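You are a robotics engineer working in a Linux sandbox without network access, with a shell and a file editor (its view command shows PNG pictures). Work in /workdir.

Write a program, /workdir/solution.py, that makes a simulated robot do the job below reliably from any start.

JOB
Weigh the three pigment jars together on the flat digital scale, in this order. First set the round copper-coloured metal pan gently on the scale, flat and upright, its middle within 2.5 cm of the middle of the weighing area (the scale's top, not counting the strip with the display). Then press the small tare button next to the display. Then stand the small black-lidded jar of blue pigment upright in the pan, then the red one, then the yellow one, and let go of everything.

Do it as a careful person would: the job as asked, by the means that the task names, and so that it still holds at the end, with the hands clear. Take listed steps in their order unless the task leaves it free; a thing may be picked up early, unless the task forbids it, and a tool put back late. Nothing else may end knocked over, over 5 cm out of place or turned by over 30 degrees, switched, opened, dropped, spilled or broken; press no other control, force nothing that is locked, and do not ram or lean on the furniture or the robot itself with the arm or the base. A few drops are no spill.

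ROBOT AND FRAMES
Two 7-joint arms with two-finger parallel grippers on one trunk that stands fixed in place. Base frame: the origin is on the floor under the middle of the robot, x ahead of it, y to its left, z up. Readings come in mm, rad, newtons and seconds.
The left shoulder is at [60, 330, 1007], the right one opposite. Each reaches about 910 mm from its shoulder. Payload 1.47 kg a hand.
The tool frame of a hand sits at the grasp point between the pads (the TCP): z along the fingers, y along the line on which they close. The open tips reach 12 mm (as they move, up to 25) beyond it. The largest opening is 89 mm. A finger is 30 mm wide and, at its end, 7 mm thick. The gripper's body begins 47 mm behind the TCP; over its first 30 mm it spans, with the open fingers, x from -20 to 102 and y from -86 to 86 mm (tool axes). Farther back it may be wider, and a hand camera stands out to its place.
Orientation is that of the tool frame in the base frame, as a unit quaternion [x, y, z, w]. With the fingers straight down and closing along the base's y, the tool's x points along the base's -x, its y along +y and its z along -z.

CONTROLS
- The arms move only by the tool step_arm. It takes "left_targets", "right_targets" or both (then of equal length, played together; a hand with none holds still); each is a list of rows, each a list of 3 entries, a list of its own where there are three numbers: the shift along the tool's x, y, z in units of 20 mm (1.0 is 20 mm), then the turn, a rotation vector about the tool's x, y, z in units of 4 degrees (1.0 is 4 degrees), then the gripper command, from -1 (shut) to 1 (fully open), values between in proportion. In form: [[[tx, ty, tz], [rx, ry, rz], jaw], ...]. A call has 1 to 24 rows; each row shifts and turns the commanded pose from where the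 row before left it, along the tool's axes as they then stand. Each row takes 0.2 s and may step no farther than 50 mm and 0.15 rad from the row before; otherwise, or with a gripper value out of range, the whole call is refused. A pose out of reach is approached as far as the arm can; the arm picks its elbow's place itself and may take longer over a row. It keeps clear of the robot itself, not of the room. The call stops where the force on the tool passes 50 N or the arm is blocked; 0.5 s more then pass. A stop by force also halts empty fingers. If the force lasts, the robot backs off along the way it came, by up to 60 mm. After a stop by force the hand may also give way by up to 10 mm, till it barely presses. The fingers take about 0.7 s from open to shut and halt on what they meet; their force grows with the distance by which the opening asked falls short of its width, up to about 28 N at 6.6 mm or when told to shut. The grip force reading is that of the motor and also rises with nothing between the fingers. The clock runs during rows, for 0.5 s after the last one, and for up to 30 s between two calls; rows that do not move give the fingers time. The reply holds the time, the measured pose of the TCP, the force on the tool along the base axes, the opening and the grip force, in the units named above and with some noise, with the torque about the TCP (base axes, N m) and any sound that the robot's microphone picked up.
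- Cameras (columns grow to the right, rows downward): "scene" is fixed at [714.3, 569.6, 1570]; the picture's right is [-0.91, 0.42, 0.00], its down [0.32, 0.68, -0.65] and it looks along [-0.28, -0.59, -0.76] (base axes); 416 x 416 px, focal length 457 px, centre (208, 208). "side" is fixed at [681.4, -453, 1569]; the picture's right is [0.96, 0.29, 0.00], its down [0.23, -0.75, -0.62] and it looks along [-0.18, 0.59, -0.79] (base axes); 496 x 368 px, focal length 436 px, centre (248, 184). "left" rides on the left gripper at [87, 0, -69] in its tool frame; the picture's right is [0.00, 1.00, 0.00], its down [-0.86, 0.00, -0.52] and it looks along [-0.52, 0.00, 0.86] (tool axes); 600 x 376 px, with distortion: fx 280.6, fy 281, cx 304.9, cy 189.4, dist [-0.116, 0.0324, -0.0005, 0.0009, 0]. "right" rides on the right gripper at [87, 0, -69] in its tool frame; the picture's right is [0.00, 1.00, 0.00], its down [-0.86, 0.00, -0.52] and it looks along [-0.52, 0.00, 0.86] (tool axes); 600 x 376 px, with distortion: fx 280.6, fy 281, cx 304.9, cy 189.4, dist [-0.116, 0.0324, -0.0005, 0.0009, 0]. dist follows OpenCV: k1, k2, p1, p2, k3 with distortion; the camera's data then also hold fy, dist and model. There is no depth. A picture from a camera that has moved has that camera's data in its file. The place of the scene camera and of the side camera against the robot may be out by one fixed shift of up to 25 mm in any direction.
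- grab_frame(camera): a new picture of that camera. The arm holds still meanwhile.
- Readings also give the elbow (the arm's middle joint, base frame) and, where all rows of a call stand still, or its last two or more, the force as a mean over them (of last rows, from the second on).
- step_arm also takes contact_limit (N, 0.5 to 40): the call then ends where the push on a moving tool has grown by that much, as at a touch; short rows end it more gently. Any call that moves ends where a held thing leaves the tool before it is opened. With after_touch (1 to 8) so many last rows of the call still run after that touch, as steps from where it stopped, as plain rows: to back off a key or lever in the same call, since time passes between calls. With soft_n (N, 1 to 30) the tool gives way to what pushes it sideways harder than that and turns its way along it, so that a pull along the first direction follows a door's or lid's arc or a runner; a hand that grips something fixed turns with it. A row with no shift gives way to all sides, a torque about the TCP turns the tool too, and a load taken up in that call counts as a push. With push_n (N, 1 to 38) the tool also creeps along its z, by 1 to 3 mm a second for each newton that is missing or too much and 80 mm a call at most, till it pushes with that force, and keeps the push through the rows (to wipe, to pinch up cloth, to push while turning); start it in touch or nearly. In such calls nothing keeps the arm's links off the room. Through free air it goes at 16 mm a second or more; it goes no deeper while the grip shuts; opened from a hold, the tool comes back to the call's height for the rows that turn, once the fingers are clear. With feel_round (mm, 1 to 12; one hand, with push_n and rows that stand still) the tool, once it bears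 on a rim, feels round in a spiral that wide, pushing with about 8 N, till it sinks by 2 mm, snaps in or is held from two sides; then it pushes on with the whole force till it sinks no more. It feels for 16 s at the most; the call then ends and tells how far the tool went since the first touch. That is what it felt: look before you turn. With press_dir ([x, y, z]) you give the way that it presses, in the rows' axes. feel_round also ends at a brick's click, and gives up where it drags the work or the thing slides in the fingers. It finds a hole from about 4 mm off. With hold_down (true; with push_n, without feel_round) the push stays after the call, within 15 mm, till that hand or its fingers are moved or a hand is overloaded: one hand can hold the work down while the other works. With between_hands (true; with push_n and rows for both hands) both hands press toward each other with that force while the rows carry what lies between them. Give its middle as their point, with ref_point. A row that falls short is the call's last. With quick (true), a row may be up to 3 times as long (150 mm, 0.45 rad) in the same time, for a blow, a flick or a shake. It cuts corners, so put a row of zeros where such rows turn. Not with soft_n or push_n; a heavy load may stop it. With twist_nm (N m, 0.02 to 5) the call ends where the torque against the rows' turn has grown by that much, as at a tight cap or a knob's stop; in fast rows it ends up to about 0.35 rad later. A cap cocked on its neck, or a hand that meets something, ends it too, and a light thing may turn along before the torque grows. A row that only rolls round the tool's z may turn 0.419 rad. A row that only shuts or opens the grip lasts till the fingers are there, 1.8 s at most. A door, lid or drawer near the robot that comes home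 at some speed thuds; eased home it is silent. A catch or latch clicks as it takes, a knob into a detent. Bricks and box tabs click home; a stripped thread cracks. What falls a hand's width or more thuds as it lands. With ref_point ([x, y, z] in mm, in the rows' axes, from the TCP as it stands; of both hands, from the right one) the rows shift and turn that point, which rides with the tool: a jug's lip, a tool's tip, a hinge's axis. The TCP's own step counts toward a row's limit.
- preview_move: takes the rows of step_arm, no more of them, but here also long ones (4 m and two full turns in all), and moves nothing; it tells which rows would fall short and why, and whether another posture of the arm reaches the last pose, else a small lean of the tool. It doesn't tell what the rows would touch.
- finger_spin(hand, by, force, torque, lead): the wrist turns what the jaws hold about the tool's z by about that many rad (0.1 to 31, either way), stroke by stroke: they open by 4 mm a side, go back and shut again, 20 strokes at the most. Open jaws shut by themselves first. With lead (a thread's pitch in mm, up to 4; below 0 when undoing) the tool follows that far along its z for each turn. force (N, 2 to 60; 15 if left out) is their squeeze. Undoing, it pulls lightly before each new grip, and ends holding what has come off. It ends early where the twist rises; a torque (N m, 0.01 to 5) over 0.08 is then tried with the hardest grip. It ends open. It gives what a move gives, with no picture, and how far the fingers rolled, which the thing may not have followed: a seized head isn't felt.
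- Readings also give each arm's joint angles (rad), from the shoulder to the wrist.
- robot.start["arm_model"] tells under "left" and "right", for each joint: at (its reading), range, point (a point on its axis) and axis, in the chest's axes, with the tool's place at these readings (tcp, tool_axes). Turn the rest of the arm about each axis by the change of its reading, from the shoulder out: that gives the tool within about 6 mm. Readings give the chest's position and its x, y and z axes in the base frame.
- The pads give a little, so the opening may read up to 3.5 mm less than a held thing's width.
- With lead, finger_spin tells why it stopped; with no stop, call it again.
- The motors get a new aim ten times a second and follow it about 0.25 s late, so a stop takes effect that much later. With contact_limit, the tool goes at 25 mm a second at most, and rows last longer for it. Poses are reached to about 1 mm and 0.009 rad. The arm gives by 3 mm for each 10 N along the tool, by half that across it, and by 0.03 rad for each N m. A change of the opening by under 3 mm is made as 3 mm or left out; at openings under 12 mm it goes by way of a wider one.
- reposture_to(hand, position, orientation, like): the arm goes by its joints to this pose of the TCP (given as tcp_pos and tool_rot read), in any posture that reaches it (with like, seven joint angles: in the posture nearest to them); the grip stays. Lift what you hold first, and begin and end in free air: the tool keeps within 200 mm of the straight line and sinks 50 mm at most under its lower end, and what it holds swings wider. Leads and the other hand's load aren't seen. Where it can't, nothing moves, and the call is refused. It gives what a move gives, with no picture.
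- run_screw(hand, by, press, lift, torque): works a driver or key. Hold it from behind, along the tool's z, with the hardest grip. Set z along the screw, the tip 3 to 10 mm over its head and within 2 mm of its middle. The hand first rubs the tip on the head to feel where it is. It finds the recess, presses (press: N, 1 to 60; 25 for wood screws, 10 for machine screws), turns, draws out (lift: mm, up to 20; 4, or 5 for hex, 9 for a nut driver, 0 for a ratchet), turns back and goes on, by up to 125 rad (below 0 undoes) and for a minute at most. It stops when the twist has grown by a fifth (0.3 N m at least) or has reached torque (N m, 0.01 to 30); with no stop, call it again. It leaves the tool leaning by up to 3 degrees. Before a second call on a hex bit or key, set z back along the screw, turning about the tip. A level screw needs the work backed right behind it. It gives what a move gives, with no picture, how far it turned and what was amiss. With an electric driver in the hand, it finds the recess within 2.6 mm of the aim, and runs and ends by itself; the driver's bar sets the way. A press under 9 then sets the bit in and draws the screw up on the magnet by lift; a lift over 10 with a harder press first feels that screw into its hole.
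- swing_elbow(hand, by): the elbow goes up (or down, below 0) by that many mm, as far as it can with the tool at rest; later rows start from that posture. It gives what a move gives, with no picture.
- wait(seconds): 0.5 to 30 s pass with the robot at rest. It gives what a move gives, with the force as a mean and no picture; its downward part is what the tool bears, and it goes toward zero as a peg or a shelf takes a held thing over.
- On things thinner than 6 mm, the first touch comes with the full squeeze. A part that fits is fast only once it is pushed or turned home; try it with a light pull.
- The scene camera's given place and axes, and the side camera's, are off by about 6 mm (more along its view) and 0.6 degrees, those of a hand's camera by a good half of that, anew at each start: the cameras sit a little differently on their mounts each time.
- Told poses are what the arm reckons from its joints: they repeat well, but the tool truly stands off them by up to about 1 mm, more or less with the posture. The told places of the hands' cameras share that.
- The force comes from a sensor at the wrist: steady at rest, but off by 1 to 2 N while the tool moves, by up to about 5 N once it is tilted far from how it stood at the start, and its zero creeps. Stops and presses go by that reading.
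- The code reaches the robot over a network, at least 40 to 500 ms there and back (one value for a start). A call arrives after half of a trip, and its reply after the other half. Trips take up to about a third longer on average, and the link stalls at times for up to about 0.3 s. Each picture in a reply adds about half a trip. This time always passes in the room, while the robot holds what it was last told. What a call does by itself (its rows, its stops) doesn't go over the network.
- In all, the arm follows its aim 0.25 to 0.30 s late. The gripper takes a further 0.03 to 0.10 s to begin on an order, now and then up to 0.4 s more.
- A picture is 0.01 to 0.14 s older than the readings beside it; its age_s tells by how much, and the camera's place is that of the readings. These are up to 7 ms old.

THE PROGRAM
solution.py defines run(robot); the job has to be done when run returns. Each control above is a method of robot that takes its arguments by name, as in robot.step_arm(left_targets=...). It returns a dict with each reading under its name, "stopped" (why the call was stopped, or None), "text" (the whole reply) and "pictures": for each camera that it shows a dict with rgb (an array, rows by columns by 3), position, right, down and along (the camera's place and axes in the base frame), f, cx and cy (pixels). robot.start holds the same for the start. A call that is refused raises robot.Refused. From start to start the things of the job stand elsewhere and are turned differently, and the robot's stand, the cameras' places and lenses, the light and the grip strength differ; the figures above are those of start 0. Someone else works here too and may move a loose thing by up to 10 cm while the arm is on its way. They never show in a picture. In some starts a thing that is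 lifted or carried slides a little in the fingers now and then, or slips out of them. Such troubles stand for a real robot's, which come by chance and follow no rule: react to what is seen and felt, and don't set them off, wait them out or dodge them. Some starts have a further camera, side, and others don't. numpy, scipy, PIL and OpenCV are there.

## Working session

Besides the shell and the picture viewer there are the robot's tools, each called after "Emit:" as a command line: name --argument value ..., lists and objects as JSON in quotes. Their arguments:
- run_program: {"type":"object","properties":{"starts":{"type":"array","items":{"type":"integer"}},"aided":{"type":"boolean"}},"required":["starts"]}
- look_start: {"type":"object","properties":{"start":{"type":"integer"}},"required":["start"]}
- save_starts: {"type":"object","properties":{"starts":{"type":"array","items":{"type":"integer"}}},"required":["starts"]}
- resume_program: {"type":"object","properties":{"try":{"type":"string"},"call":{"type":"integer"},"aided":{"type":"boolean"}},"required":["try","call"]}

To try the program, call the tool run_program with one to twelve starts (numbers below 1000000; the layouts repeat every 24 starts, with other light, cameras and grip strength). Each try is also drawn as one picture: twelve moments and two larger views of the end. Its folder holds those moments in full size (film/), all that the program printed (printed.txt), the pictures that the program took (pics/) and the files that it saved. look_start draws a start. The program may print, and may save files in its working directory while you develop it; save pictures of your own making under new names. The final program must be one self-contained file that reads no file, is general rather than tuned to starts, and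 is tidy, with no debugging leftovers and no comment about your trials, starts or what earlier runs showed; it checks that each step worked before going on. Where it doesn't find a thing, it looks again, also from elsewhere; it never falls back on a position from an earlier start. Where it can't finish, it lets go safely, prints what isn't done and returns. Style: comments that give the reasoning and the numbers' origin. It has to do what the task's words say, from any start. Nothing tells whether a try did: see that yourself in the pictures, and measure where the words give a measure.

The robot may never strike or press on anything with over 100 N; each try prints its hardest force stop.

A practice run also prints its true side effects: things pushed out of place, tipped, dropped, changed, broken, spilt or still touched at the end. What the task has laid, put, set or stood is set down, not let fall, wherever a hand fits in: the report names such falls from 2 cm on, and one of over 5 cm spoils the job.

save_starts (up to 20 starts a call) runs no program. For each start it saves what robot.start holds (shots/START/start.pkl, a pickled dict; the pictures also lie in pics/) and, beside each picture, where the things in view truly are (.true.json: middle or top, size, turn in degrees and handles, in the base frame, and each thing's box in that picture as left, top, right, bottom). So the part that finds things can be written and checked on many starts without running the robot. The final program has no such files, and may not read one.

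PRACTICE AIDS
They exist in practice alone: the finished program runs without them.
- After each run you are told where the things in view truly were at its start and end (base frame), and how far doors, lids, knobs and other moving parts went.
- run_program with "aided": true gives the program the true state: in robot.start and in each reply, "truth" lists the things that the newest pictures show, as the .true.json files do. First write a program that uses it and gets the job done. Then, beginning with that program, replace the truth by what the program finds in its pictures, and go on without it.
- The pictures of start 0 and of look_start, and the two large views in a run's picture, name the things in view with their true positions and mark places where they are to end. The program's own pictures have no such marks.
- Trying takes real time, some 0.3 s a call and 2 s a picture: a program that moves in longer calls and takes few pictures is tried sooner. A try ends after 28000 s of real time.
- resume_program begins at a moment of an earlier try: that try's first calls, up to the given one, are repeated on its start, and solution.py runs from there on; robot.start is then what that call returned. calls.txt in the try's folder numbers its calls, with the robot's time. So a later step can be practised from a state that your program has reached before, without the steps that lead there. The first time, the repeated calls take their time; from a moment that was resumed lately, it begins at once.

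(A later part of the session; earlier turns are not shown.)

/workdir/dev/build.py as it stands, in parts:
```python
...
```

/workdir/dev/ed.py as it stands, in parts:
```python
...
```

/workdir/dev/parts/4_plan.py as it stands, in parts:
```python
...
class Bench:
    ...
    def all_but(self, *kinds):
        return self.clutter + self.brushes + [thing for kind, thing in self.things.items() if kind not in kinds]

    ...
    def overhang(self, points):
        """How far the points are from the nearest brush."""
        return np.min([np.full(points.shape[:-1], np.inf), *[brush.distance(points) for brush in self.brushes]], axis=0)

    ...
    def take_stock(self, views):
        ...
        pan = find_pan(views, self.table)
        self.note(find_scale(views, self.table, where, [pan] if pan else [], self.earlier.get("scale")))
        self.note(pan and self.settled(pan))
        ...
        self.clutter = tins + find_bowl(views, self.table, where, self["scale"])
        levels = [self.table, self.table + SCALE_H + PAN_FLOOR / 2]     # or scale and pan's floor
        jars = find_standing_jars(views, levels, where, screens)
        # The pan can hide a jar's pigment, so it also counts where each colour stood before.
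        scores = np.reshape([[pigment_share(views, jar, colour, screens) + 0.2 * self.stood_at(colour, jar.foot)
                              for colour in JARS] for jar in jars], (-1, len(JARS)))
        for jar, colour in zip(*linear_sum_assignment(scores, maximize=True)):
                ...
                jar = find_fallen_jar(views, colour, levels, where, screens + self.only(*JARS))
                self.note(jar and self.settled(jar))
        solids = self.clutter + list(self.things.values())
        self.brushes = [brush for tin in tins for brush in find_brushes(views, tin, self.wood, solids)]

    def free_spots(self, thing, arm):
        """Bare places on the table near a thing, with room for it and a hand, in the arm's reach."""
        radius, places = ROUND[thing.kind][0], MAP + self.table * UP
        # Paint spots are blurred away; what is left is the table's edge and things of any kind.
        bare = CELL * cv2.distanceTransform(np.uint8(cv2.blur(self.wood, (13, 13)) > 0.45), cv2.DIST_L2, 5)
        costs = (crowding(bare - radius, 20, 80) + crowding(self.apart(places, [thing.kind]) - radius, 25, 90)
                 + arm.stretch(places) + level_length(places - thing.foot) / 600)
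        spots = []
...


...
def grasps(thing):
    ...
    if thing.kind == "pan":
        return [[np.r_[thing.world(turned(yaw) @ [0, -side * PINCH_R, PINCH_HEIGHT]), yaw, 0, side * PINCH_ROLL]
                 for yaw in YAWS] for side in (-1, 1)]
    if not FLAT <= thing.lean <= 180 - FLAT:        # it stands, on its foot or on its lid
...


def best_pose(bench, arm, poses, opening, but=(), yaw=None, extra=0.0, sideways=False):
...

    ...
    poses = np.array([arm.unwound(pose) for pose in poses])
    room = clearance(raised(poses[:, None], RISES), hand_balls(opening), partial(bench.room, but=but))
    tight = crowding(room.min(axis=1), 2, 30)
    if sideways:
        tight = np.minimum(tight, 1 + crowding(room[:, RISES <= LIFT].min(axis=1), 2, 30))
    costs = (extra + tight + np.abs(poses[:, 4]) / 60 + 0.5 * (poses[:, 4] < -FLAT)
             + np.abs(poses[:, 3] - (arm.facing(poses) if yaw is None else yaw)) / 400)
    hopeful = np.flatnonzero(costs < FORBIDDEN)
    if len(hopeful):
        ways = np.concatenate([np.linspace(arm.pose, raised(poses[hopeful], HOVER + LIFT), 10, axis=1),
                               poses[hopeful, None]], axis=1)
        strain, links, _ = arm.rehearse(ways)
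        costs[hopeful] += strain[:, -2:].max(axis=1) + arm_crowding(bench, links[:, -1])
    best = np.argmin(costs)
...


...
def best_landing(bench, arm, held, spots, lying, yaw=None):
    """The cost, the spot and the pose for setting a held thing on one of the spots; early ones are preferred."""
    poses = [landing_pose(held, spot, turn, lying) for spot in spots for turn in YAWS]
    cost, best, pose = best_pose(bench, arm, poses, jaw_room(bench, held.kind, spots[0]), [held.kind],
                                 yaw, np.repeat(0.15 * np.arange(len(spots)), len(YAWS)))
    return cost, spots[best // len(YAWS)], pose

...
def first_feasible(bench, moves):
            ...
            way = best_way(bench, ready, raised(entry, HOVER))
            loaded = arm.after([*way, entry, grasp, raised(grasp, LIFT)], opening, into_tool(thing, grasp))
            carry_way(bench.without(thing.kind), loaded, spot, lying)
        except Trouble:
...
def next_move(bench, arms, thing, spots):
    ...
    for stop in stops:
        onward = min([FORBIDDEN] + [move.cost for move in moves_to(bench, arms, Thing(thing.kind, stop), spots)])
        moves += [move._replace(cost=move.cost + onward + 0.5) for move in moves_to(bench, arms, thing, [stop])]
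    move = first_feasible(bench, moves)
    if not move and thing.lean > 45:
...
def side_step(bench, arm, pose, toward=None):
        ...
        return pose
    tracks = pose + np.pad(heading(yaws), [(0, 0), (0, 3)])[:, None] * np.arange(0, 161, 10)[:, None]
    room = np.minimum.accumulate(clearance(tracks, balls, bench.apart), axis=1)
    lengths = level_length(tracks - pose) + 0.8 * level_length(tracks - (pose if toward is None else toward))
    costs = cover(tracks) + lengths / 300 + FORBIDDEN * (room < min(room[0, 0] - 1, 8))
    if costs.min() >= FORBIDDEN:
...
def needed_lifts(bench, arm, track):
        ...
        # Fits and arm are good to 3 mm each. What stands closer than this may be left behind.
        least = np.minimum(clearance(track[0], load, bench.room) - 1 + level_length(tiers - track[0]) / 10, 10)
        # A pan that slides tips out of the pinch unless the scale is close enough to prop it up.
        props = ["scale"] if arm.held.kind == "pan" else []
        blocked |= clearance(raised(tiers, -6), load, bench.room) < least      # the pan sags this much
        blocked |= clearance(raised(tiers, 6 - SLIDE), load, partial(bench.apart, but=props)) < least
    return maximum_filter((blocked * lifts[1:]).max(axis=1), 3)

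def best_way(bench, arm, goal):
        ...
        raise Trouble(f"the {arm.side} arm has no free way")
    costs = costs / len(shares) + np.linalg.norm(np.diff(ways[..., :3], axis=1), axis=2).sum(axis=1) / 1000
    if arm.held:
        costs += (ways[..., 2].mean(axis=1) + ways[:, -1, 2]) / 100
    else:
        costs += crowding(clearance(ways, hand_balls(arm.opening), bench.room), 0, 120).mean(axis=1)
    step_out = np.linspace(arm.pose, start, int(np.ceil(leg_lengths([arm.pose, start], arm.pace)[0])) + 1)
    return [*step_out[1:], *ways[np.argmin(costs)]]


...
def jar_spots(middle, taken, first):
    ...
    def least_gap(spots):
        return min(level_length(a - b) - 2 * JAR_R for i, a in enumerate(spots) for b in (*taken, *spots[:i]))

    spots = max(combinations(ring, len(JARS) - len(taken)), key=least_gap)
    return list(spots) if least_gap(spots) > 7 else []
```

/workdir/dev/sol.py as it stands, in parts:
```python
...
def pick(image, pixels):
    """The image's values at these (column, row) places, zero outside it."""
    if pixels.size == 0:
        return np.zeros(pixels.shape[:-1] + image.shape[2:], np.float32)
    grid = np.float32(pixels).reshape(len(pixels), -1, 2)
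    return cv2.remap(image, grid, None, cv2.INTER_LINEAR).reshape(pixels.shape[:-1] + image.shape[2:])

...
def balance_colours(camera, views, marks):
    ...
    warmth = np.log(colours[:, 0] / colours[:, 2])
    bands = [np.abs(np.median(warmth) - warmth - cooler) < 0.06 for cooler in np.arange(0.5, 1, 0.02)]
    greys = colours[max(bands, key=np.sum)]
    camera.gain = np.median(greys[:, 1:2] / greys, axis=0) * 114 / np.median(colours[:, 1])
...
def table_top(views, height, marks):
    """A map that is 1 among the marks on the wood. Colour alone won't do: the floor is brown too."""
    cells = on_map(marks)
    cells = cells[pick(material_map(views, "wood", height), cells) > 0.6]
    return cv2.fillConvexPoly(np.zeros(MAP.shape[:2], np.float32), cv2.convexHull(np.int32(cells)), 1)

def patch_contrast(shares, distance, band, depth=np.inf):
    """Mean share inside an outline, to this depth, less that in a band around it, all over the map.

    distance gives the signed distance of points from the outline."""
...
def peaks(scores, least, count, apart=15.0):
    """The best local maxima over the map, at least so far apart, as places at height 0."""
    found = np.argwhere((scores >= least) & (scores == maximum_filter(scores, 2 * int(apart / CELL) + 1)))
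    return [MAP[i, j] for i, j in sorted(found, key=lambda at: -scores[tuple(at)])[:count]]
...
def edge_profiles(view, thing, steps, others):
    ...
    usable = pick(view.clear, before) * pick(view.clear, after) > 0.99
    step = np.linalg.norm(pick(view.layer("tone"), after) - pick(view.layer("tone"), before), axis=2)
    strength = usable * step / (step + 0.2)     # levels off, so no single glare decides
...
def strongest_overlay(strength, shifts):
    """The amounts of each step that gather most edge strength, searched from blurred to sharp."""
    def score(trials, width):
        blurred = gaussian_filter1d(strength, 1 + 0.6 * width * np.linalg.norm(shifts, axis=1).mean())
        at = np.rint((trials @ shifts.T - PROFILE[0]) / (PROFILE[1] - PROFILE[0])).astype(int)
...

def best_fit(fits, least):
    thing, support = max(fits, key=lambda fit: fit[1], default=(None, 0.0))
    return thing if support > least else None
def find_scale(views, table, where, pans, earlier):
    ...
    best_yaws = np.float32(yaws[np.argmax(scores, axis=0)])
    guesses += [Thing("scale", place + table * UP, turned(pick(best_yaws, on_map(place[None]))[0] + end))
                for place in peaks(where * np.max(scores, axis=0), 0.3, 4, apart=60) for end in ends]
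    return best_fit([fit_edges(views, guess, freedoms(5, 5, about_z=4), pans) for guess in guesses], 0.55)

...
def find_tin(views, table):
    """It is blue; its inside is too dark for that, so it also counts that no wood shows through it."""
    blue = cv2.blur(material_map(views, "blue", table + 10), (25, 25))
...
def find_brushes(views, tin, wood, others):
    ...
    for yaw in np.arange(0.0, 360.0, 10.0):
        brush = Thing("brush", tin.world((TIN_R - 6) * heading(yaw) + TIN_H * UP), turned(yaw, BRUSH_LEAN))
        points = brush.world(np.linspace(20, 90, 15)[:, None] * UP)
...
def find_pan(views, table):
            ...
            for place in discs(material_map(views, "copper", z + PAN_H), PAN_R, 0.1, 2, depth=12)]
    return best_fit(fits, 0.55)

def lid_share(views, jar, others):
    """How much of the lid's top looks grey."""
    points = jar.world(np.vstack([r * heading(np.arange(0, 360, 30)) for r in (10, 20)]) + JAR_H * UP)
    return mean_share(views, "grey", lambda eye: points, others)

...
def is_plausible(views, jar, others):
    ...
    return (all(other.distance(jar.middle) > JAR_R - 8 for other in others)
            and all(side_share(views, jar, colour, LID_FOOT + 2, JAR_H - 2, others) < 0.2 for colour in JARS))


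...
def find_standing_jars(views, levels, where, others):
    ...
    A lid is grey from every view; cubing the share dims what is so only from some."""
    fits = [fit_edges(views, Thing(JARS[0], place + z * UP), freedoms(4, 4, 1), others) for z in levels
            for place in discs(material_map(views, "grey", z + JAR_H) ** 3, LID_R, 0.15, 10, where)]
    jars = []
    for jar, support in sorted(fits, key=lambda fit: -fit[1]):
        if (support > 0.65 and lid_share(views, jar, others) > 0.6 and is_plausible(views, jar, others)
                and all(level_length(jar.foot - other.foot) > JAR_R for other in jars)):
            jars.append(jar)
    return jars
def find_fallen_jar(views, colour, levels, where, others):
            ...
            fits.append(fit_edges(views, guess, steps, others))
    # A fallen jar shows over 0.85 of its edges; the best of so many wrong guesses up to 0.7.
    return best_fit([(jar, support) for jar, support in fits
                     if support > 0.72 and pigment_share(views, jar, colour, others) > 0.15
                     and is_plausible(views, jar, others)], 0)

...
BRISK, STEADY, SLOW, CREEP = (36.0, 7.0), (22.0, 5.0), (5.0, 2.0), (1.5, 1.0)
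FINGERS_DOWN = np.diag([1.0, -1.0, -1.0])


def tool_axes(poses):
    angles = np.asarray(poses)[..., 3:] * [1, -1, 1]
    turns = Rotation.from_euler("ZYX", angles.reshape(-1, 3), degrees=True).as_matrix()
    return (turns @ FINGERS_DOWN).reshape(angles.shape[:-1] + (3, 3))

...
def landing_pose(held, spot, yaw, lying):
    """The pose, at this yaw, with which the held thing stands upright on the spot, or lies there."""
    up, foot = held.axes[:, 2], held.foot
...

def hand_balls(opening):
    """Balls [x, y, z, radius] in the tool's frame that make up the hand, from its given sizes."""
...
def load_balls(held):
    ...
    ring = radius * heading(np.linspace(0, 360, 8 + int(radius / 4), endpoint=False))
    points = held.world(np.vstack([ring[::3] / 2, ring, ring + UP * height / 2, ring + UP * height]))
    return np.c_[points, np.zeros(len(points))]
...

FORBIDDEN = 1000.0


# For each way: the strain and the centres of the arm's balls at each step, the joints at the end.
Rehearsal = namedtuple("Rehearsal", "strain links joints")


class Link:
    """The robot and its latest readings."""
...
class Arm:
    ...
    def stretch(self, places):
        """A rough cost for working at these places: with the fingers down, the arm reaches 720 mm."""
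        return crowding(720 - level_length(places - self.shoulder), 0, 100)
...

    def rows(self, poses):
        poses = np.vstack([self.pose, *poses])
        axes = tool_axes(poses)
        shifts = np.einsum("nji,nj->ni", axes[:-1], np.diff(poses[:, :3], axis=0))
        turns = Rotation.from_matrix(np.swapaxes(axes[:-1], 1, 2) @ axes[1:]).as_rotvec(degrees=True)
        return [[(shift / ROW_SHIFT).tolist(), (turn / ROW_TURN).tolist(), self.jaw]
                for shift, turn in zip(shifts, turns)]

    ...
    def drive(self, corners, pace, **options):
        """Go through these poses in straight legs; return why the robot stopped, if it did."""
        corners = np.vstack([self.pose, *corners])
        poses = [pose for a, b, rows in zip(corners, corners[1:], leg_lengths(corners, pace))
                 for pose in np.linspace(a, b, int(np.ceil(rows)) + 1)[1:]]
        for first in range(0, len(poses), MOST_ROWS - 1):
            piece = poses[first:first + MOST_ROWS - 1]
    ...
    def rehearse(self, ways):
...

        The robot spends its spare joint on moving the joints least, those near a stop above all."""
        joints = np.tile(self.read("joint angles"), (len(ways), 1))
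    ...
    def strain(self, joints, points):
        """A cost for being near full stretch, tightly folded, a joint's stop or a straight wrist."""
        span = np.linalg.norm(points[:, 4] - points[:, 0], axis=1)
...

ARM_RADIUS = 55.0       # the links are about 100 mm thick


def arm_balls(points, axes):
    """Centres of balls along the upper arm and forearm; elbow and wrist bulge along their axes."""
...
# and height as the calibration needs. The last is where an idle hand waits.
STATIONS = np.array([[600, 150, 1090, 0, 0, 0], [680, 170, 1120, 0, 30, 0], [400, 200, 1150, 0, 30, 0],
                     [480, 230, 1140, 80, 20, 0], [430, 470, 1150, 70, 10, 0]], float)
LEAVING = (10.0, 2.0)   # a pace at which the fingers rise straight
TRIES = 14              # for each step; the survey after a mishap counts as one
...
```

```bash
cd /workdir/dev; cp -r parts parts_020; python3 build.py final; awk 'length>100{print FILENAME":"FNR": "length}' parts/*.py; python3 -m pyflakes /workdir/solution.py 2>&1 | head; python3 - <<'E'
import ast,re,collections
s=open('/workdir/solution.py').read()
t=ast.parse(s)
names=set()
for n in ast.walk(t):
    if isinstance(n,(ast.FunctionDef,ast.ClassDef)): names.add(n.name)
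for n in t.body:
    if isinstance(n,ast.Assign):
        for x in ast.walk(n.targets[0]):
            if isinstance(x,ast.Name): names.add(x.id)
    if isinstance(n,(ast.Import,ast.ImportFrom)):
        for a in n.names: names.add(a.asname or a.name)
for n in sorted(names):
    if len(re.findall(r'\b'+n+r'\b',s))<2: print('unused',n)
E
cat t23.py | head -60
```

```text
1625 lines
parts/2_vision.py:120: 102
parts/2_vision.py:193: 102
parts/2_vision.py:219: 101
parts/2_vision.py:222: 102
parts/2_vision.py:237: 106
parts/2_vision.py:260: 101
parts/2_vision.py:299: 102
parts/2_vision.py:346: 105
parts/2_vision.py:347: 101
parts/2_vision.py:348: 106
parts/2_vision.py:359: 103
parts/2_vision.py:371: 107
parts/2_vision.py:396: 102
parts/2_vision.py:417: 110
parts/2_vision.py:434: 103
parts/2_vision.py:438: 103
parts/3_arm.py:35: 101
parts/3_arm.py:73: 101
parts/3_arm.py:152: 102
parts/3_arm.py:178: 101
parts/3_arm.py:239: 101
parts/3_arm.py:264: 101
parts/4_plan.py:41: 112
parts/4_plan.py:53: 120
parts/4_plan.py:92: 104
parts/4_plan.py:99: 112
parts/4_plan.py:109: 103
parts/4_plan.py:112: 101
parts/4_plan.py:115: 107
parts/4_plan.py:116: 110
parts/4_plan.py:149: 112
parts/4_plan.py:165: 102
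parts/4_plan.py:173: 103
parts/4_plan.py:187: 113
parts/4_plan.py:189: 102
parts/4_plan.py:228: 107
parts/4_plan.py:246: 113
parts/4_plan.py:247: 112
parts/4_plan.py:273: 101
parts/4_plan.py:275: 109
parts/4_plan.py:290: 111
parts/4_plan.py:293: 103
parts/4_plan.py:294: 101
parts/4_plan.py:323: 107
parts/4_plan.py:328: 106
parts/4_plan.py:344: 110
parts/5_job.py:7: 103
parts/5_job.py:16: 106
parts/5_job.py:110: 103
parts/5_job.py:133: 104
parts/5_job.py:145: 102
parts/5_job.py:149: 103
parts/5_job.py:241: 106
python3.13: No module named pyflakes
unused __getitem__
# each jar is shoved at random just before it is taken: is there a plan?
from t22 import *
def one(a):
    s,seed=a; rng=np.random.default_rng(s+100*seed); J,B,T=setup(s); o=[]; t=time.time()
    B.note(Thing('pan',T['area'])); J.set_down.add('pan'); J.tared=J.inspected=True; done=set()
    def adv(kind,spots):
        if kind not in done: done.add(kind); shove(B,T,kind,rng)
        m=next_move(B,J.arms,B[kind],spots)
        if not m: raise Trouble(f'NONE {kind} {B[kind].foot} tin {B[kind].foot-B.clutter[0].foot} apart {B.apart(B[kind].middle,[kind])-28:.0f}')
        op=jaw_room(B,kind,m.thing.middle); rd=m.arm.after([m.arm.pose],op); en=side_step(B,rd,m.grasp); w=[*best_way(B,rd,raised(en,HOVER)),en]
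        ld=m.arm.after([*w,m.grasp,raised(m.grasp,LIFT)],op,into_tool(m.thing,m.grasp)); B2=B.without(kind); c=np.array(carry_way(B2,ld,m.spot,m.lying))
        room=min(B.room(a.rehearse(np.array([x])).links).min()-55 for a,x in((rd,w),(ld,c)))
        z=c[:,2].max()-m.grasp[2]; turn=abs(c[-1,3]-m.grasp[3])
        if room<20 or z>150 or turn>180 or m.cost>4: o.append(f'{kind[0]}{"" if m.spot[2]>790 else "*"} {m.arm.side[0]} c{m.cost:.1f} t{m.grasp[4]:.0f} room{room:.0f} z{z:.0f} turn{turn:.0f}')
        B.note(Thing(kind,m.spot)); J.set_down.add(kind)
    J.advance=adv
    try:
        for _ in range(9):
            if J.undone(): J.undone()[0].do()
    except Trouble as e: o.append(str(e))
    return f'{s}/{seed}: '+' | '.join(o) if o else ''
with Pool(2) as P: print('\n'.join(x for x in P.map(one,[(s,k) for k in map(int,sys.argv[1:]) for s in range(24)],1) if x))
```

```bash
cd /workdir/dev; cat > tidy1.py <<'E'
from ed import sub
# ---- vision
sub('2','''    return cv2.remap(image, grid, None, cv2.INTER_LINEAR).reshape(pixels.shape[:-1] + image.shape[2:])''',
'''    return cv2.remap(image, grid, None, cv2.INTER_LINEAR).reshape(shape)''')
sub('2','''    if pixels.size == 0:
        return np.zeros(pixels.shape[:-1] + image.shape[2:], np.float32)''',
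'''    shape = pixels.shape[:-1] + image.shape[2:]
    if pixels.size == 0:
        return np.zeros(shape, np.float32)''')
sub('2','''    bands = [np.abs(np.median(warmth) - warmth - cooler) < 0.06 for cooler in np.arange(0.5, 1, 0.02)]''',
'''    bands = [np.abs(np.median(warmth) - warmth - cooler) < 0.06
             for cooler in np.arange(0.5, 1, 0.02)]''')
sub('2','''    """A map that is 1 among the marks on the wood. Colour alone won't do: the floor is brown too."""''',
'''    """A map that is 1 among the marks on the wood; colour won't do, as the floor is brown too."""''')
sub('2','''    return cv2.fillConvexPoly(np.zeros(MAP.shape[:2], np.float32), cv2.convexHull(np.int32(cells)), 1)''',
'''    outline = cv2.convexHull(np.int32(cells))
    return cv2.fillConvexPoly(np.zeros(MAP.shape[:2], np.float32), outline, 1)''')
sub('2','''    """Mean share inside an outline, to this depth, less that in a band around it, all over the map.
''','''    """All over the map: the mean share inside an outline, to this depth, less that around it.
''')
sub('2','''    found = np.argwhere((scores >= least) & (scores == maximum_filter(scores, 2 * int(apart / CELL) + 1)))''',
'''    highest = maximum_filter(scores, 2 * int(apart / CELL) + 1)
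    found = np.argwhere((scores >= least) & (scores == highest))''')
sub('2','''    step = np.linalg.norm(pick(view.layer("tone"), after) - pick(view.layer("tone"), before), axis=2)''',
'''    tone = view.layer("tone")
    step = np.linalg.norm(pick(tone, after) - pick(tone, before), axis=2)''')
sub('2','''    def score(trials, width):
        blurred = gaussian_filter1d(strength, 1 + 0.6 * width * np.linalg.norm(shifts, axis=1).mean())''',
'''    reach = np.linalg.norm(shifts, axis=1).mean()

    def score(trials, width):
        blurred = gaussian_filter1d(strength, 1 + 0.6 * width * reach)''')
sub('2','''    guesses += [Thing("scale", place + table * UP, turned(pick(best_yaws, on_map(place[None]))[0] + end))
                for place in peaks(where * np.max(scores, axis=0), 0.3, 4, apart=60) for end in ends]
    return best_fit([fit_edges(views, guess, freedoms(5, 5, about_z=4), pans) for guess in guesses], 0.55)''',
'''    for place in peaks(where * np.max(scores, axis=0), 0.3, 4, apart=60):
        yaw = pick(best_yaws, on_map(place[None]))[0]
        guesses += [Thing("scale", place + table * UP, turned(yaw + end)) for end in ends]
    return best_fit([fit_edges(views, guess, freedoms(5, 5, about_z=4), pans) for guess in guesses])''')
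sub('2','''def best_fit(fits, least):
    thing, support''','''def best_fit(fits, least=0.55):
    """The best of these fits, if well over half of its edges show; else None."""
    thing, support''')
sub('2','''    return best_fit(fits, 0.55)''','''    return best_fit(fits)''')
sub('2','''    # A fallen jar shows over 0.85 of its edges; the best of so many wrong guesses up to 0.7.
    return best_fit([(jar, support) for jar, support in fits
                     if support > 0.72 and pigment_share(views, jar, colour, others) > 0.15
                     and is_plausible(views, jar, others)], 0)''',
'''    # Among so many guesses a wrong one may fit fairly well by chance, so more is asked here.
    return best_fit([(jar, support) for jar, support in fits
                     if support > 0.72 and pigment_share(views, jar, colour, others) > 0.15
                     and is_plausible(views, jar, others)])''')
sub('2','''    """It is blue; its inside is too dark for that, so it also counts that no wood shows through it."""''',
'''    """It is blue; as its inside is too dark for that, it also counts that it hides the wood."""''')
sub('2','''        brush = Thing("brush", tin.world((TIN_R - 6) * heading(yaw) + TIN_H * UP), turned(yaw, BRUSH_LEAN))''',
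'''        on_rim = tin.world((TIN_R - 6) * heading(yaw) + TIN_H * UP)
        brush = Thing("brush", on_rim, turned(yaw, BRUSH_LEAN))''')
sub('2','''    points = jar.world(np.vstack([r * heading(np.arange(0, 360, 30)) for r in (10, 20)]) + JAR_H * UP)
    return mean_share(views, "grey", lambda eye: points, others)''',
'''    rings = np.vstack([radius * heading(np.arange(0, 360, 30)) for radius in (10, 20)])
    return mean_share(views, "grey", lambda eye: jar.world(rings + JAR_H * UP), others)''')
sub('2','''            and all(side_share(views, jar, colour, LID_FOOT + 2, JAR_H - 2, others) < 0.2 for colour in JARS))''',
'''            and all(side_share(views, jar, colour, LID_FOOT + 2, JAR_H - 2, others) < 0.2
                    for colour in JARS))''')
sub('2','''    fits = [fit_edges(views, Thing(JARS[0], place + z * UP), freedoms(4, 4, 1), others) for z in levels
            for place in discs(material_map(views, "grey", z + JAR_H) ** 3, LID_R, 0.15, 10, where)]''',
'''    fits = [fit_edges(views, Thing(JARS[0], place + z * UP), freedoms(4, 4, 1), others)
            for z in levels
            for place in discs(material_map(views, "grey", z + JAR_H) ** 3, LID_R, 0.15, 10, where)]''')
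sub('2','''        if (support > 0.65 and lid_share(views, jar, others) > 0.6 and is_plausible(views, jar, others)
                and all(''','''        if (support > 0.65 and lid_share(views, jar, others) > 0.6
                and is_plausible(views, jar, others)
                and all(''')
# ---- arm
sub('3','''FINGERS_DOWN = np.diag([1.0, -1.0, -1.0])
''','''FINGERS_DOWN = np.diag([1.0, -1.0, -1.0])
ARM_RADIUS = 55.0       # the links are about 100 mm thick
FORBIDDEN = 1000.0      # a cost that rules a plan out; a tight place costs about 1

# For each way: the strain and the centres of the arm's balls at each step, the joints at the end.
Rehearsal = namedtuple("Rehearsal", "strain links joints")
''')
sub('3','''FORBIDDEN = 1000.0


# For each way: the strain and the centres of the arm's balls at each step, the joints at the end.
Rehearsal = namedtuple("Rehearsal", "strain links joints")


class Link''','''class Link''')
sub('3','''ARM_RADIUS = 55.0       # the links are about 100 mm thick


def arm_balls''','''def arm_balls''')
sub('3','''    """The pose, at this yaw, with which the held thing stands upright on the spot, or lies there."""''',
'''    """The pose, at this yaw, with which the held thing stands on the spot, or lies there."""''')
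sub('3','''    points = held.world(np.vstack([ring[::3] / 2, ring, ring + UP * height / 2, ring + UP * height]))''',
'''    points = held.world(np.vstack([ring[::3] / 2] + [ring + UP * height * h for h in (0, 0.5, 1)]))''')
sub('3','''        """A rough cost for working at these places: with the fingers down, the arm reaches 720 mm."""''',
'''        """A rough cost for working at these places; with the fingers down it reaches 720 mm."""''')
sub('3','''        shifts = np.einsum("nji,nj->ni", axes[:-1], np.diff(poses[:, :3], axis=0))
        turns = Rotation.from_matrix(np.swapaxes(axes[:-1], 1, 2) @ axes[1:]).as_rotvec(degrees=True)
        return [[(shift / ROW_SHIFT).tolist(), (turn / ROW_TURN).tolist(), self.jaw]
                for shift, turn in zip(shifts, turns)]''',
'''        shifts = np.einsum("nji,nj->ni", axes[:-1], np.diff(poses[:, :3], axis=0))
        turns = Rotation.from_matrix(np.swapaxes(axes[:-1], 1, 2) @ axes[1:])
        return [[(shift / ROW_SHIFT).tolist(), (turn / ROW_TURN).tolist(), self.jaw]
                for shift, turn in zip(shifts, turns.as_rotvec(degrees=True))]''')
sub('3','''    def rows(self, poses):
''','''    def rows(self, poses):
        """The rows of step_arm that lead from where the hand is through these poses."""
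''')
sub('3','''        The robot spends its spare joint on moving the joints least, those near a stop above all."""''',
'''        The robot spends its spare joint on moving the joints least, above all those near a stop."""''')
sub('3','''        """A cost for being near full stretch, tightly folded, a joint's stop or a straight wrist."""''',
'''        """A cost for being near full stretch, a tight fold, a joint's stop or a straight wrist."""''')
# ---- plan
sub('4','''        return self.clutter + self.brushes + [thing for kind, thing in self.things.items() if kind not in kinds]''',
'''        named = [thing for kind, thing in self.things.items() if kind not in kinds]
        return self.clutter + self.brushes + named''')
sub('4','''        return np.min([np.full(points.shape[:-1], np.inf), *[brush.distance(points) for brush in self.brushes]], axis=0)''',
'''        endless = np.full(points.shape[:-1], np.inf)
        return np.min([endless] + [brush.distance(points) for brush in self.brushes], axis=0)''')
sub('4','''        self.note(find_scale(views, self.table, where, [pan] if pan else [], self.earlier.get("scale")))''',
'''        pans = [pan] if pan else []
        self.note(find_scale(views, self.table, where, pans, self.earlier.get("scale")))''')
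sub('4','''        levels = [self.table, self.table + SCALE_H + PAN_FLOOR / 2]     # or scale and pan's floor
        jars = find_standing_jars(views, levels, where, screens)
        # The pan can hide a jar's pigment, so it also counts where each colour stood before.
        scores = np.reshape([[pigment_share(views, jar, colour, screens) + 0.2 * self.stood_at(colour, jar.foot)
                              for colour in JARS] for jar in jars], (-1, len(JARS)))''',
'''        self.find_jars(views, where, screens)
        solids = self.clutter + list(self.things.values())
        self.brushes = [brush for tin in tins
                        for brush in find_brushes(views, tin, self.wood, solids)]

    def find_jars(self, views, where, screens):
        """Share the colours out among the upright jars; look for the rest as fallen ones."""
        levels = [self.table, self.table + SCALE_H + PAN_FLOOR / 2]     # or scale and pan's floor
        jars = find_standing_jars(views, levels, where, screens)
        # The pan can hide a jar's pigment, so it also counts where each colour stood before.
        scores = np.reshape([pigment_share(views, jar, colour, screens)
                             + 0.2 * self.stood_at(colour, jar.foot)
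                             for jar, colour in product(jars, JARS)], (-1, len(JARS)))''')
sub('4','''                self.note(jar and self.settled(jar))
        solids = self.clutter + list(self.things.values())
        self.brushes = [brush for tin in tins for brush in find_brushes(views, tin, self.wood, solids)]
''','''                self.note(jar and self.settled(jar))
''')
sub('4','''        """Bare places on the table near a thing, with room for it and a hand, in the arm's reach."""''',
'''        """Bare places on the table near a thing, with room for it and a hand, in an arm's reach."""''')
sub('4','''        bare = CELL * cv2.distanceTransform(np.uint8(cv2.blur(self.wood, (13, 13)) > 0.45), cv2.DIST_L2, 5)
        costs = (crowding(bare - radius, 20, 80) + crowding(self.apart(places, [thing.kind]) - radius, 25, 90)
                 + arm.stretch(places)''',
'''        bare = np.uint8(cv2.blur(self.wood, (13, 13)) > 0.45)
        costs = (crowding(CELL * cv2.distanceTransform(bare, cv2.DIST_L2, 5) - radius, 20, 80)
                 + crowding(self.apart(places, [thing.kind]) - radius, 25, 90)
                 + arm.stretch(places)''')
sub('4','''        return [[np.r_[thing.world(turned(yaw) @ [0, -side * PINCH_R, PINCH_HEIGHT]), yaw, 0, side * PINCH_ROLL]
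                 for yaw in YAWS] for side in (-1, 1)]''',
'''        return [[np.r_[thing.world(turned(yaw) @ [0, -side * PINCH_R, PINCH_HEIGHT]),
                       yaw, 0, side * PINCH_ROLL] for yaw in YAWS] for side in (-1, 1)]''')
sub('4','''    room = clearance(raised(poses[:, None], RISES), hand_balls(opening), partial(bench.room, but=but))
''','''    columns = raised(poses[:, None], RISES)
    room = clearance(columns, hand_balls(opening), partial(bench.room, but=but))
''')
sub('4','''    costs = (extra + tight + np.abs(poses[:, 4]) / 60 + 0.5 * (poses[:, 4] < -FLAT)
''','''    # Upright is best. A tilt below zero lowers the camera, so that it sees less of the thing.
    costs = (extra + tight + np.abs(poses[:, 4]) / 60 + 0.5 * (poses[:, 4] < -FLAT)
''')
sub('4','''        ways = np.concatenate([np.linspace(arm.pose, raised(poses[hopeful], HOVER + LIFT), 10, axis=1),
                               poses[hopeful, None]], axis=1)
        strain, links, _ = arm.rehearse(ways)
''','''        ways = np.linspace(arm.pose, raised(poses[hopeful], HOVER + LIFT), 10, axis=1)
        strain, links, _ = arm.rehearse(np.concatenate([ways, poses[hopeful, None]], axis=1))
''')
sub('4','''    """The cost, the spot and the pose for setting a held thing on one of the spots; early ones are preferred."""
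    poses = [landing_pose(held, spot, turn, lying) for spot in spots for turn in YAWS]
    cost, best, pose = best_pose(bench, arm, poses, jaw_room(bench, held.kind, spots[0]), [held.kind],
                                 yaw, np.repeat(0.15 * np.arange(len(spots)), len(YAWS)))
''','''    """The cost, the spot and the pose for setting a held thing down; early spots are preferred."""
    poses = [landing_pose(held, spot, turn, lying) for spot in spots for turn in YAWS]
    opening = jaw_room(bench, held.kind, spots[0])
    lateness = np.repeat(0.15 * np.arange(len(spots)), len(YAWS))
    cost, best, pose = best_pose(bench, arm, poses, opening, [held.kind], yaw, lateness)
''')
sub('4','''            loaded = arm.after([*way, entry, grasp, raised(grasp, LIFT)], opening, into_tool(thing, grasp))
''','''            way += [entry, grasp, raised(grasp, LIFT)]
            loaded = arm.after(way, opening, into_tool(thing, grasp))
''')
sub('4','''        onward = min([FORBIDDEN] + [move.cost for move in moves_to(bench, arms, Thing(thing.kind, stop), spots)])
        moves += [move._replace(cost=move.cost + onward + 0.5) for move in moves_to(bench, arms, thing, [stop])]
''','''        onward = min((move.cost for move in moves_to(bench, arms, Thing(thing.kind, stop), spots)),
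                     default=FORBIDDEN)
        moves += [move._replace(cost=move.cost + onward + 0.5)      # 0.5 for the second grasp
                  for move in moves_to(bench, arms, thing, [stop])]
''')
sub('4','''    tracks = pose + np.pad(heading(yaws), [(0, 0), (0, 3)])[:, None] * np.arange(0, 161, 10)[:, None]
''','''    directions = np.pad(heading(yaws), [(0, 0), (0, 3)])
    tracks = pose + directions[:, None] * np.arange(0, 161, 10)[:, None]
''')
sub('4','''    lengths = level_length(tracks - pose) + 0.8 * level_length(tracks - (pose if toward is None else toward))
''','''    goal = pose if toward is None else toward
    lengths = level_length(tracks - pose) + 0.8 * level_length(tracks - goal)
''')
sub('4','''        least = np.minimum(clearance(track[0], load, bench.room) - 1 + level_length(tiers - track[0]) / 10, 10)
''','''        at_first = clearance(track[0], load, bench.room)
        least = np.minimum(at_first - 1 + level_length(tiers - track[0]) / 10, 10)
''')
sub('4','''        props = ["scale"] if arm.held.kind == "pan" else []
        blocked |= clearance(raised(tiers, -6), load, bench.room) < least      # the pan sags this much
        blocked |= clearance(raised(tiers, 6 - SLIDE), load, partial(bench.apart, but=props)) < least
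''','''        apart = partial(bench.apart, but=["scale"] if arm.held.kind == "pan" else [])
        blocked |= clearance(raised(tiers, 6 - SLIDE), load, apart) < least
        blocked |= clearance(raised(tiers, -6), load, bench.room) < least   # the pan sags this much
''')
sub('4','''    costs = costs / len(shares) + np.linalg.norm(np.diff(ways[..., :3], axis=1), axis=2).sum(axis=1) / 1000
''','''    lengths = np.linalg.norm(np.diff(ways[..., :3], axis=1), axis=2).sum(axis=1)
    costs = costs / len(shares) + lengths / 1000
''')
sub('4','''        costs += crowding(clearance(ways, hand_balls(arm.opening), bench.room), 0, 120).mean(axis=1)
    step_out = np.linspace(arm.pose, start, int(np.ceil(leg_lengths([arm.pose, start], arm.pace)[0])) + 1)
    return [*step_out[1:], *ways[np.argmin(costs)]]
''','''        costs += crowding(clearance(ways, hand_balls(arm.opening), bench.room), 0, 120).mean(axis=1)
    return [*paced([arm.pose, start], arm.pace), *ways[np.argmin(costs)]]
''')
sub('3','''def hand_balls(opening):''','''def paced(corners, pace):
    """A pose for each row along straight legs from the first of these poses through the rest."""
    return [pose for a, b, rows in zip(corners, corners[1:], leg_lengths(corners, pace))
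            for pose in np.linspace(a, b, int(np.ceil(rows)) + 1)[1:]]


def hand_balls(opening):''')
sub('3','''        corners = np.vstack([self.pose, *corners])
        poses = [pose for a, b, rows in zip(corners, corners[1:], leg_lengths(corners, pace))
                 for pose in np.linspace(a, b, int(np.ceil(rows)) + 1)[1:]]
''','''        poses = paced(np.vstack([self.pose, *corners]), pace)
''')
sub('4','''        return min(level_length(a - b) - 2 * JAR_R for i, a in enumerate(spots) for b in (*taken, *spots[:i]))
''','''        return min(level_length(a - b) - 2 * JAR_R
                   for i, a in enumerate(spots) for b in (*taken, *spots[:i]))
''')
sub('4','''    return list(spots) if least_gap(spots) > 7 else []''','''    return list(spots) if least_gap(spots) > 7 else []      # a finger's thickness''')
# ---- job
sub('5','''STATIONS = np.array([[600, 150, 1090, 0, 0, 0], [680, 170, 1120, 0, 30, 0], [400, 200, 1150, 0, 30, 0],
                     [480, 230, 1140, 80, 20, 0], [430, 470, 1150, 70, 10, 0]], float)''',
'''STATIONS = np.array([[600, 150, 1090, 0, 0, 0], [680, 170, 1120, 0, 30, 0],
                     [400, 200, 1150, 0, 30, 0], [480, 230, 1140, 80, 20, 0],
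                     [430, 470, 1150, 70, 10, 0]], float)''')
sub('5','''    """Whether the opening is that of a jar's glass or lid, or of the pan's wall (5 mm, more if pried)."""''',
'''    """Whether the opening fits a jar's glass or lid, or the pan's wall (5 mm, more if pried)."""''')
sub('5','''        """Grip a thing and lift it. It may be moved meanwhile, so it is looked at twice on the way."""''',
'''        """Grip a thing and lift it. Someone may move it, so it is looked at twice on the way."""''')
sub('5','''        """Its wall has facets, so it shifts in the pinch; it can also slide, swivel and sag there."""''',
'''        """Its wall has facets, so it shifts in the pinch; it can also slide, swivel and sag."""''')
sub('5','''        steps = ([np.r_[shift, 0, 0, 0] for shift in (4 * x, 2 * z)]
                 + [np.r_[np.cross(np.radians(turn), pan.middle - pose[:3]), turn] for turn in (x, y)])
        seen, support = fit_edges([arm.look()], pan, np.array(steps))''',
'''        slides = [np.r_[shift, 0, 0, 0] for shift in (4 * x, 2 * z)]
        swings = [np.r_[np.cross(np.radians(turn), pan.middle - pose[:3]), turn] for turn in (x, y)]
        seen, support = fit_edges([arm.look()], pan, np.array(slides + swings))''')
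sub('5','''        cost, _, press = best_pose(self.bench, arm, [np.r_[aim, yaw, 0, 0] for yaw in YAWS], 0, ["scale"])''',
'''        poses = [np.r_[aim, yaw, 0, 0] for yaw in YAWS]
        cost, _, press = best_pose(self.bench, arm, poses, 0, ["scale"])''')
sub('5','''        # Up to a quarter of the edges agree by chance. From close by, a lid's facets are
        # coarser than the fit allows for and the hand shades the jar, so less is asked there.''',
'''        # Grain and paint spots can pass for a quarter of the edges. From close by, a lid's facets
        # are coarser than the fit allows for and the hand shades the jar, so less is asked there.''')
E
python3 tidy1.py && python3 build.py final; awk 'length>100{print FILENAME":"FNR": "$0}' parts/*.py
```

```text
1659 lines
parts/3_arm.py:242:                 slopes = np.concatenate([np.cross(axes, tcp[:, None] - points) / 1000, axes], axis=2)
parts/5_job.py:134:         """A thing is taken up: its step is open again, and to keep the order, so are those after it."""
```

```bash
cd /workdir/dev; cat > tidy2.py <<'E'
from ed import sub
sub('3','''                slopes = np.concatenate([np.cross(axes, tcp[:, None] - points) / 1000, axes], axis=2)
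''','''                slopes = np.dstack([np.cross(axes, tcp[:, None] - points) / 1000, axes])
''')
sub('5','''        """A thing is taken up: its step is open again, and to keep the order, so are those after it."""''',
'''        """A thing is taken up: its step is open again and, to keep the order, those after it."""''')
E
python3 tidy2.py && python3 build.py final; (time python3 t23.py 0 1) 2>&1 | tail -30
```

```text
1659 lines
6/0: r r c1.2 t0 room19 z136 turn0 | y r c5.9 t-40 room64 z134 turn140
7/0: y l c1.4 t10 room53 z154 turn90
9/0: y r c1.2 t10 room121 z154 turn20
13/0: y l c1.7 t20 room64 z153 turn10
16/0: b r c5.0 t-40 room89 z134 turn30
17/0: y r c1.9 t30 room72 z153 turn20
18/0: y l c1.6 t20 room52 z153 turn0
19/0: y r c2.3 t30 room75 z154 turn40
22/0: b r c4.7 t-40 room76 z134 turn10 | y r c1.3 t0 room15 z134 turn0
6/1: y r c1.5 t10 room30 z154 turn80
7/1: y l c2.3 t20 room51 z154 turn90
9/1: y r c1.0 t10 room130 z154 turn0
13/1: y l c1.7 t20 room57 z153 turn10
14/1: y r c1.3 t10 room51 z154 turn70
19/1: y* l c2.5 t30 room7 z70 turn30
22/1: NONE blue [423. -14. 780.] tin [ 23. -79.   0.] apart 9

real	3m7.182s
user	6m6.069s
sys	0m2.895s
```

```bash
cd /workdir/dev; cat > tidy3.py <<'E'
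from ed import sub
sub('4','''    costs = (strain + arm_crowding(bench, links))[:, 1:].sum(axis=1)
    if costs.min() >= FORBIDDEN:
        raise Trouble(f"the {arm.side} arm has no free way")
    lengths = np.linalg.norm(np.diff(ways[..., :3], axis=1), axis=2).sum(axis=1)
    costs = costs / len(shares) + lengths / 1000
''','''    tight = (strain + arm_crowding(bench, links))[:, 1:]
    if tight.max(axis=1).min() >= FORBIDDEN:
        raise Trouble(f"the {arm.side} arm has no free way")
    lengths = np.linalg.norm(np.diff(ways[..., :3], axis=1), axis=2).sum(axis=1)
    costs = tight.mean(axis=1) + tight.max(axis=1) + lengths / 1000
''')
E
python3 tidy3.py && python3 build.py final; (time python3 t23.py 0 1) 2>&1 | tail -30; (time python3 t22.py) 2>&1 | tail -30
```

```text
1659 lines
0/0: y r c1.3 t20 room105 z153 turn20
6/0: r r c1.2 t0 room19 z136 turn0 | y r c5.9 t-40 room64 z134 turn140
7/0: y l c1.4 t10 room49 z154 turn90
9/0: y r c1.2 t10 room121 z154 turn20
13/0: y l c1.7 t20 room64 z153 turn10
16/0: b r c5.0 t-40 room89 z134 turn30
17/0: y r c1.9 t30 room72 z153 turn20
18/0: y l c1.6 t20 room52 z153 turn0
19/0: y r c2.3 t30 room75 z154 turn40
22/0: b r c4.7 t-40 room75 z134 turn10 | y r c1.3 t0 room15 z134 turn0
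6/1: y r c1.5 t10 room30 z154 turn80
7/1: y l c2.3 t20 room51 z154 turn90
9/1: y r c1.0 t10 room130 z154 turn0
13/1: y l c1.7 t20 room57 z153 turn10
22/1: NONE blue [423. -14. 780.] tin [ 23. -79.   0.] apart 9
23/1: r r c2.0 t30 room81 z155 turn40

real	3m6.253s
user	6m5.143s
sys	0m3.085s
0: 42/16 42/22 42/20 42/18 42/23 (7s)
1: 42/18 43/23 42/16 43/20 42/15 (7s)
2: 42/18 43/19 42/22 42/19 43/16 (7s)
3: 42/18 42/18 42/19 43/16 42/15 (7s)
4: 43/17 42/19 43/16 42/17 42/19 (7s)
5: 42/18 42/17 43/19 42/19 43/16 (7s)
6: 126/11 117/13 43/11 115/21 42/11 (8s)
7: 42/15 42/10 43/22 43/19 43/16 (7s)
8: 42/18 42/16 42/9 42/20 42/20 (8s)
9: 42/20 42/14 43/15 42/9 42/18 (8s)
10: 43/18 42/15 42/16 43/23 42/17 (8s)
11: 42/19 42/16 42/17 42/17 42/16 (8s)
12: 42/17 42/22 42/16 42/17 42/22 (7s)
13: 43/16 42/18 42/14 42/18 42/13 (7s)
14: 42/20 42/18 42/17 42/18 42/17 (7s)
15: 43/19 42/18 42/17 42/18 42/17 (7s)
16: 42/18 43/13 42/23 42/16 42/18 (7s)
17: 43/19 42/17 42/20 43/23 42/17 (7s)
18: 43/19 42/20 42/18 42/17 43/19 (8s)
19: 43/19 42/17 43/18 43/20 42/18 (7s)
20: 42/16 42/18 43/18 43/21 42/19 (6s)
21: 42/16 43/19 42/21 42/21 42/11 (7s)
22: 42/22 42/21 42/16 42/16 43/16 (6s)
23: 42/17 42/19 42/15 43/10 42/16 (6s)

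real	1m25.381s
user	2m45.836s
sys	0m2.591s
```

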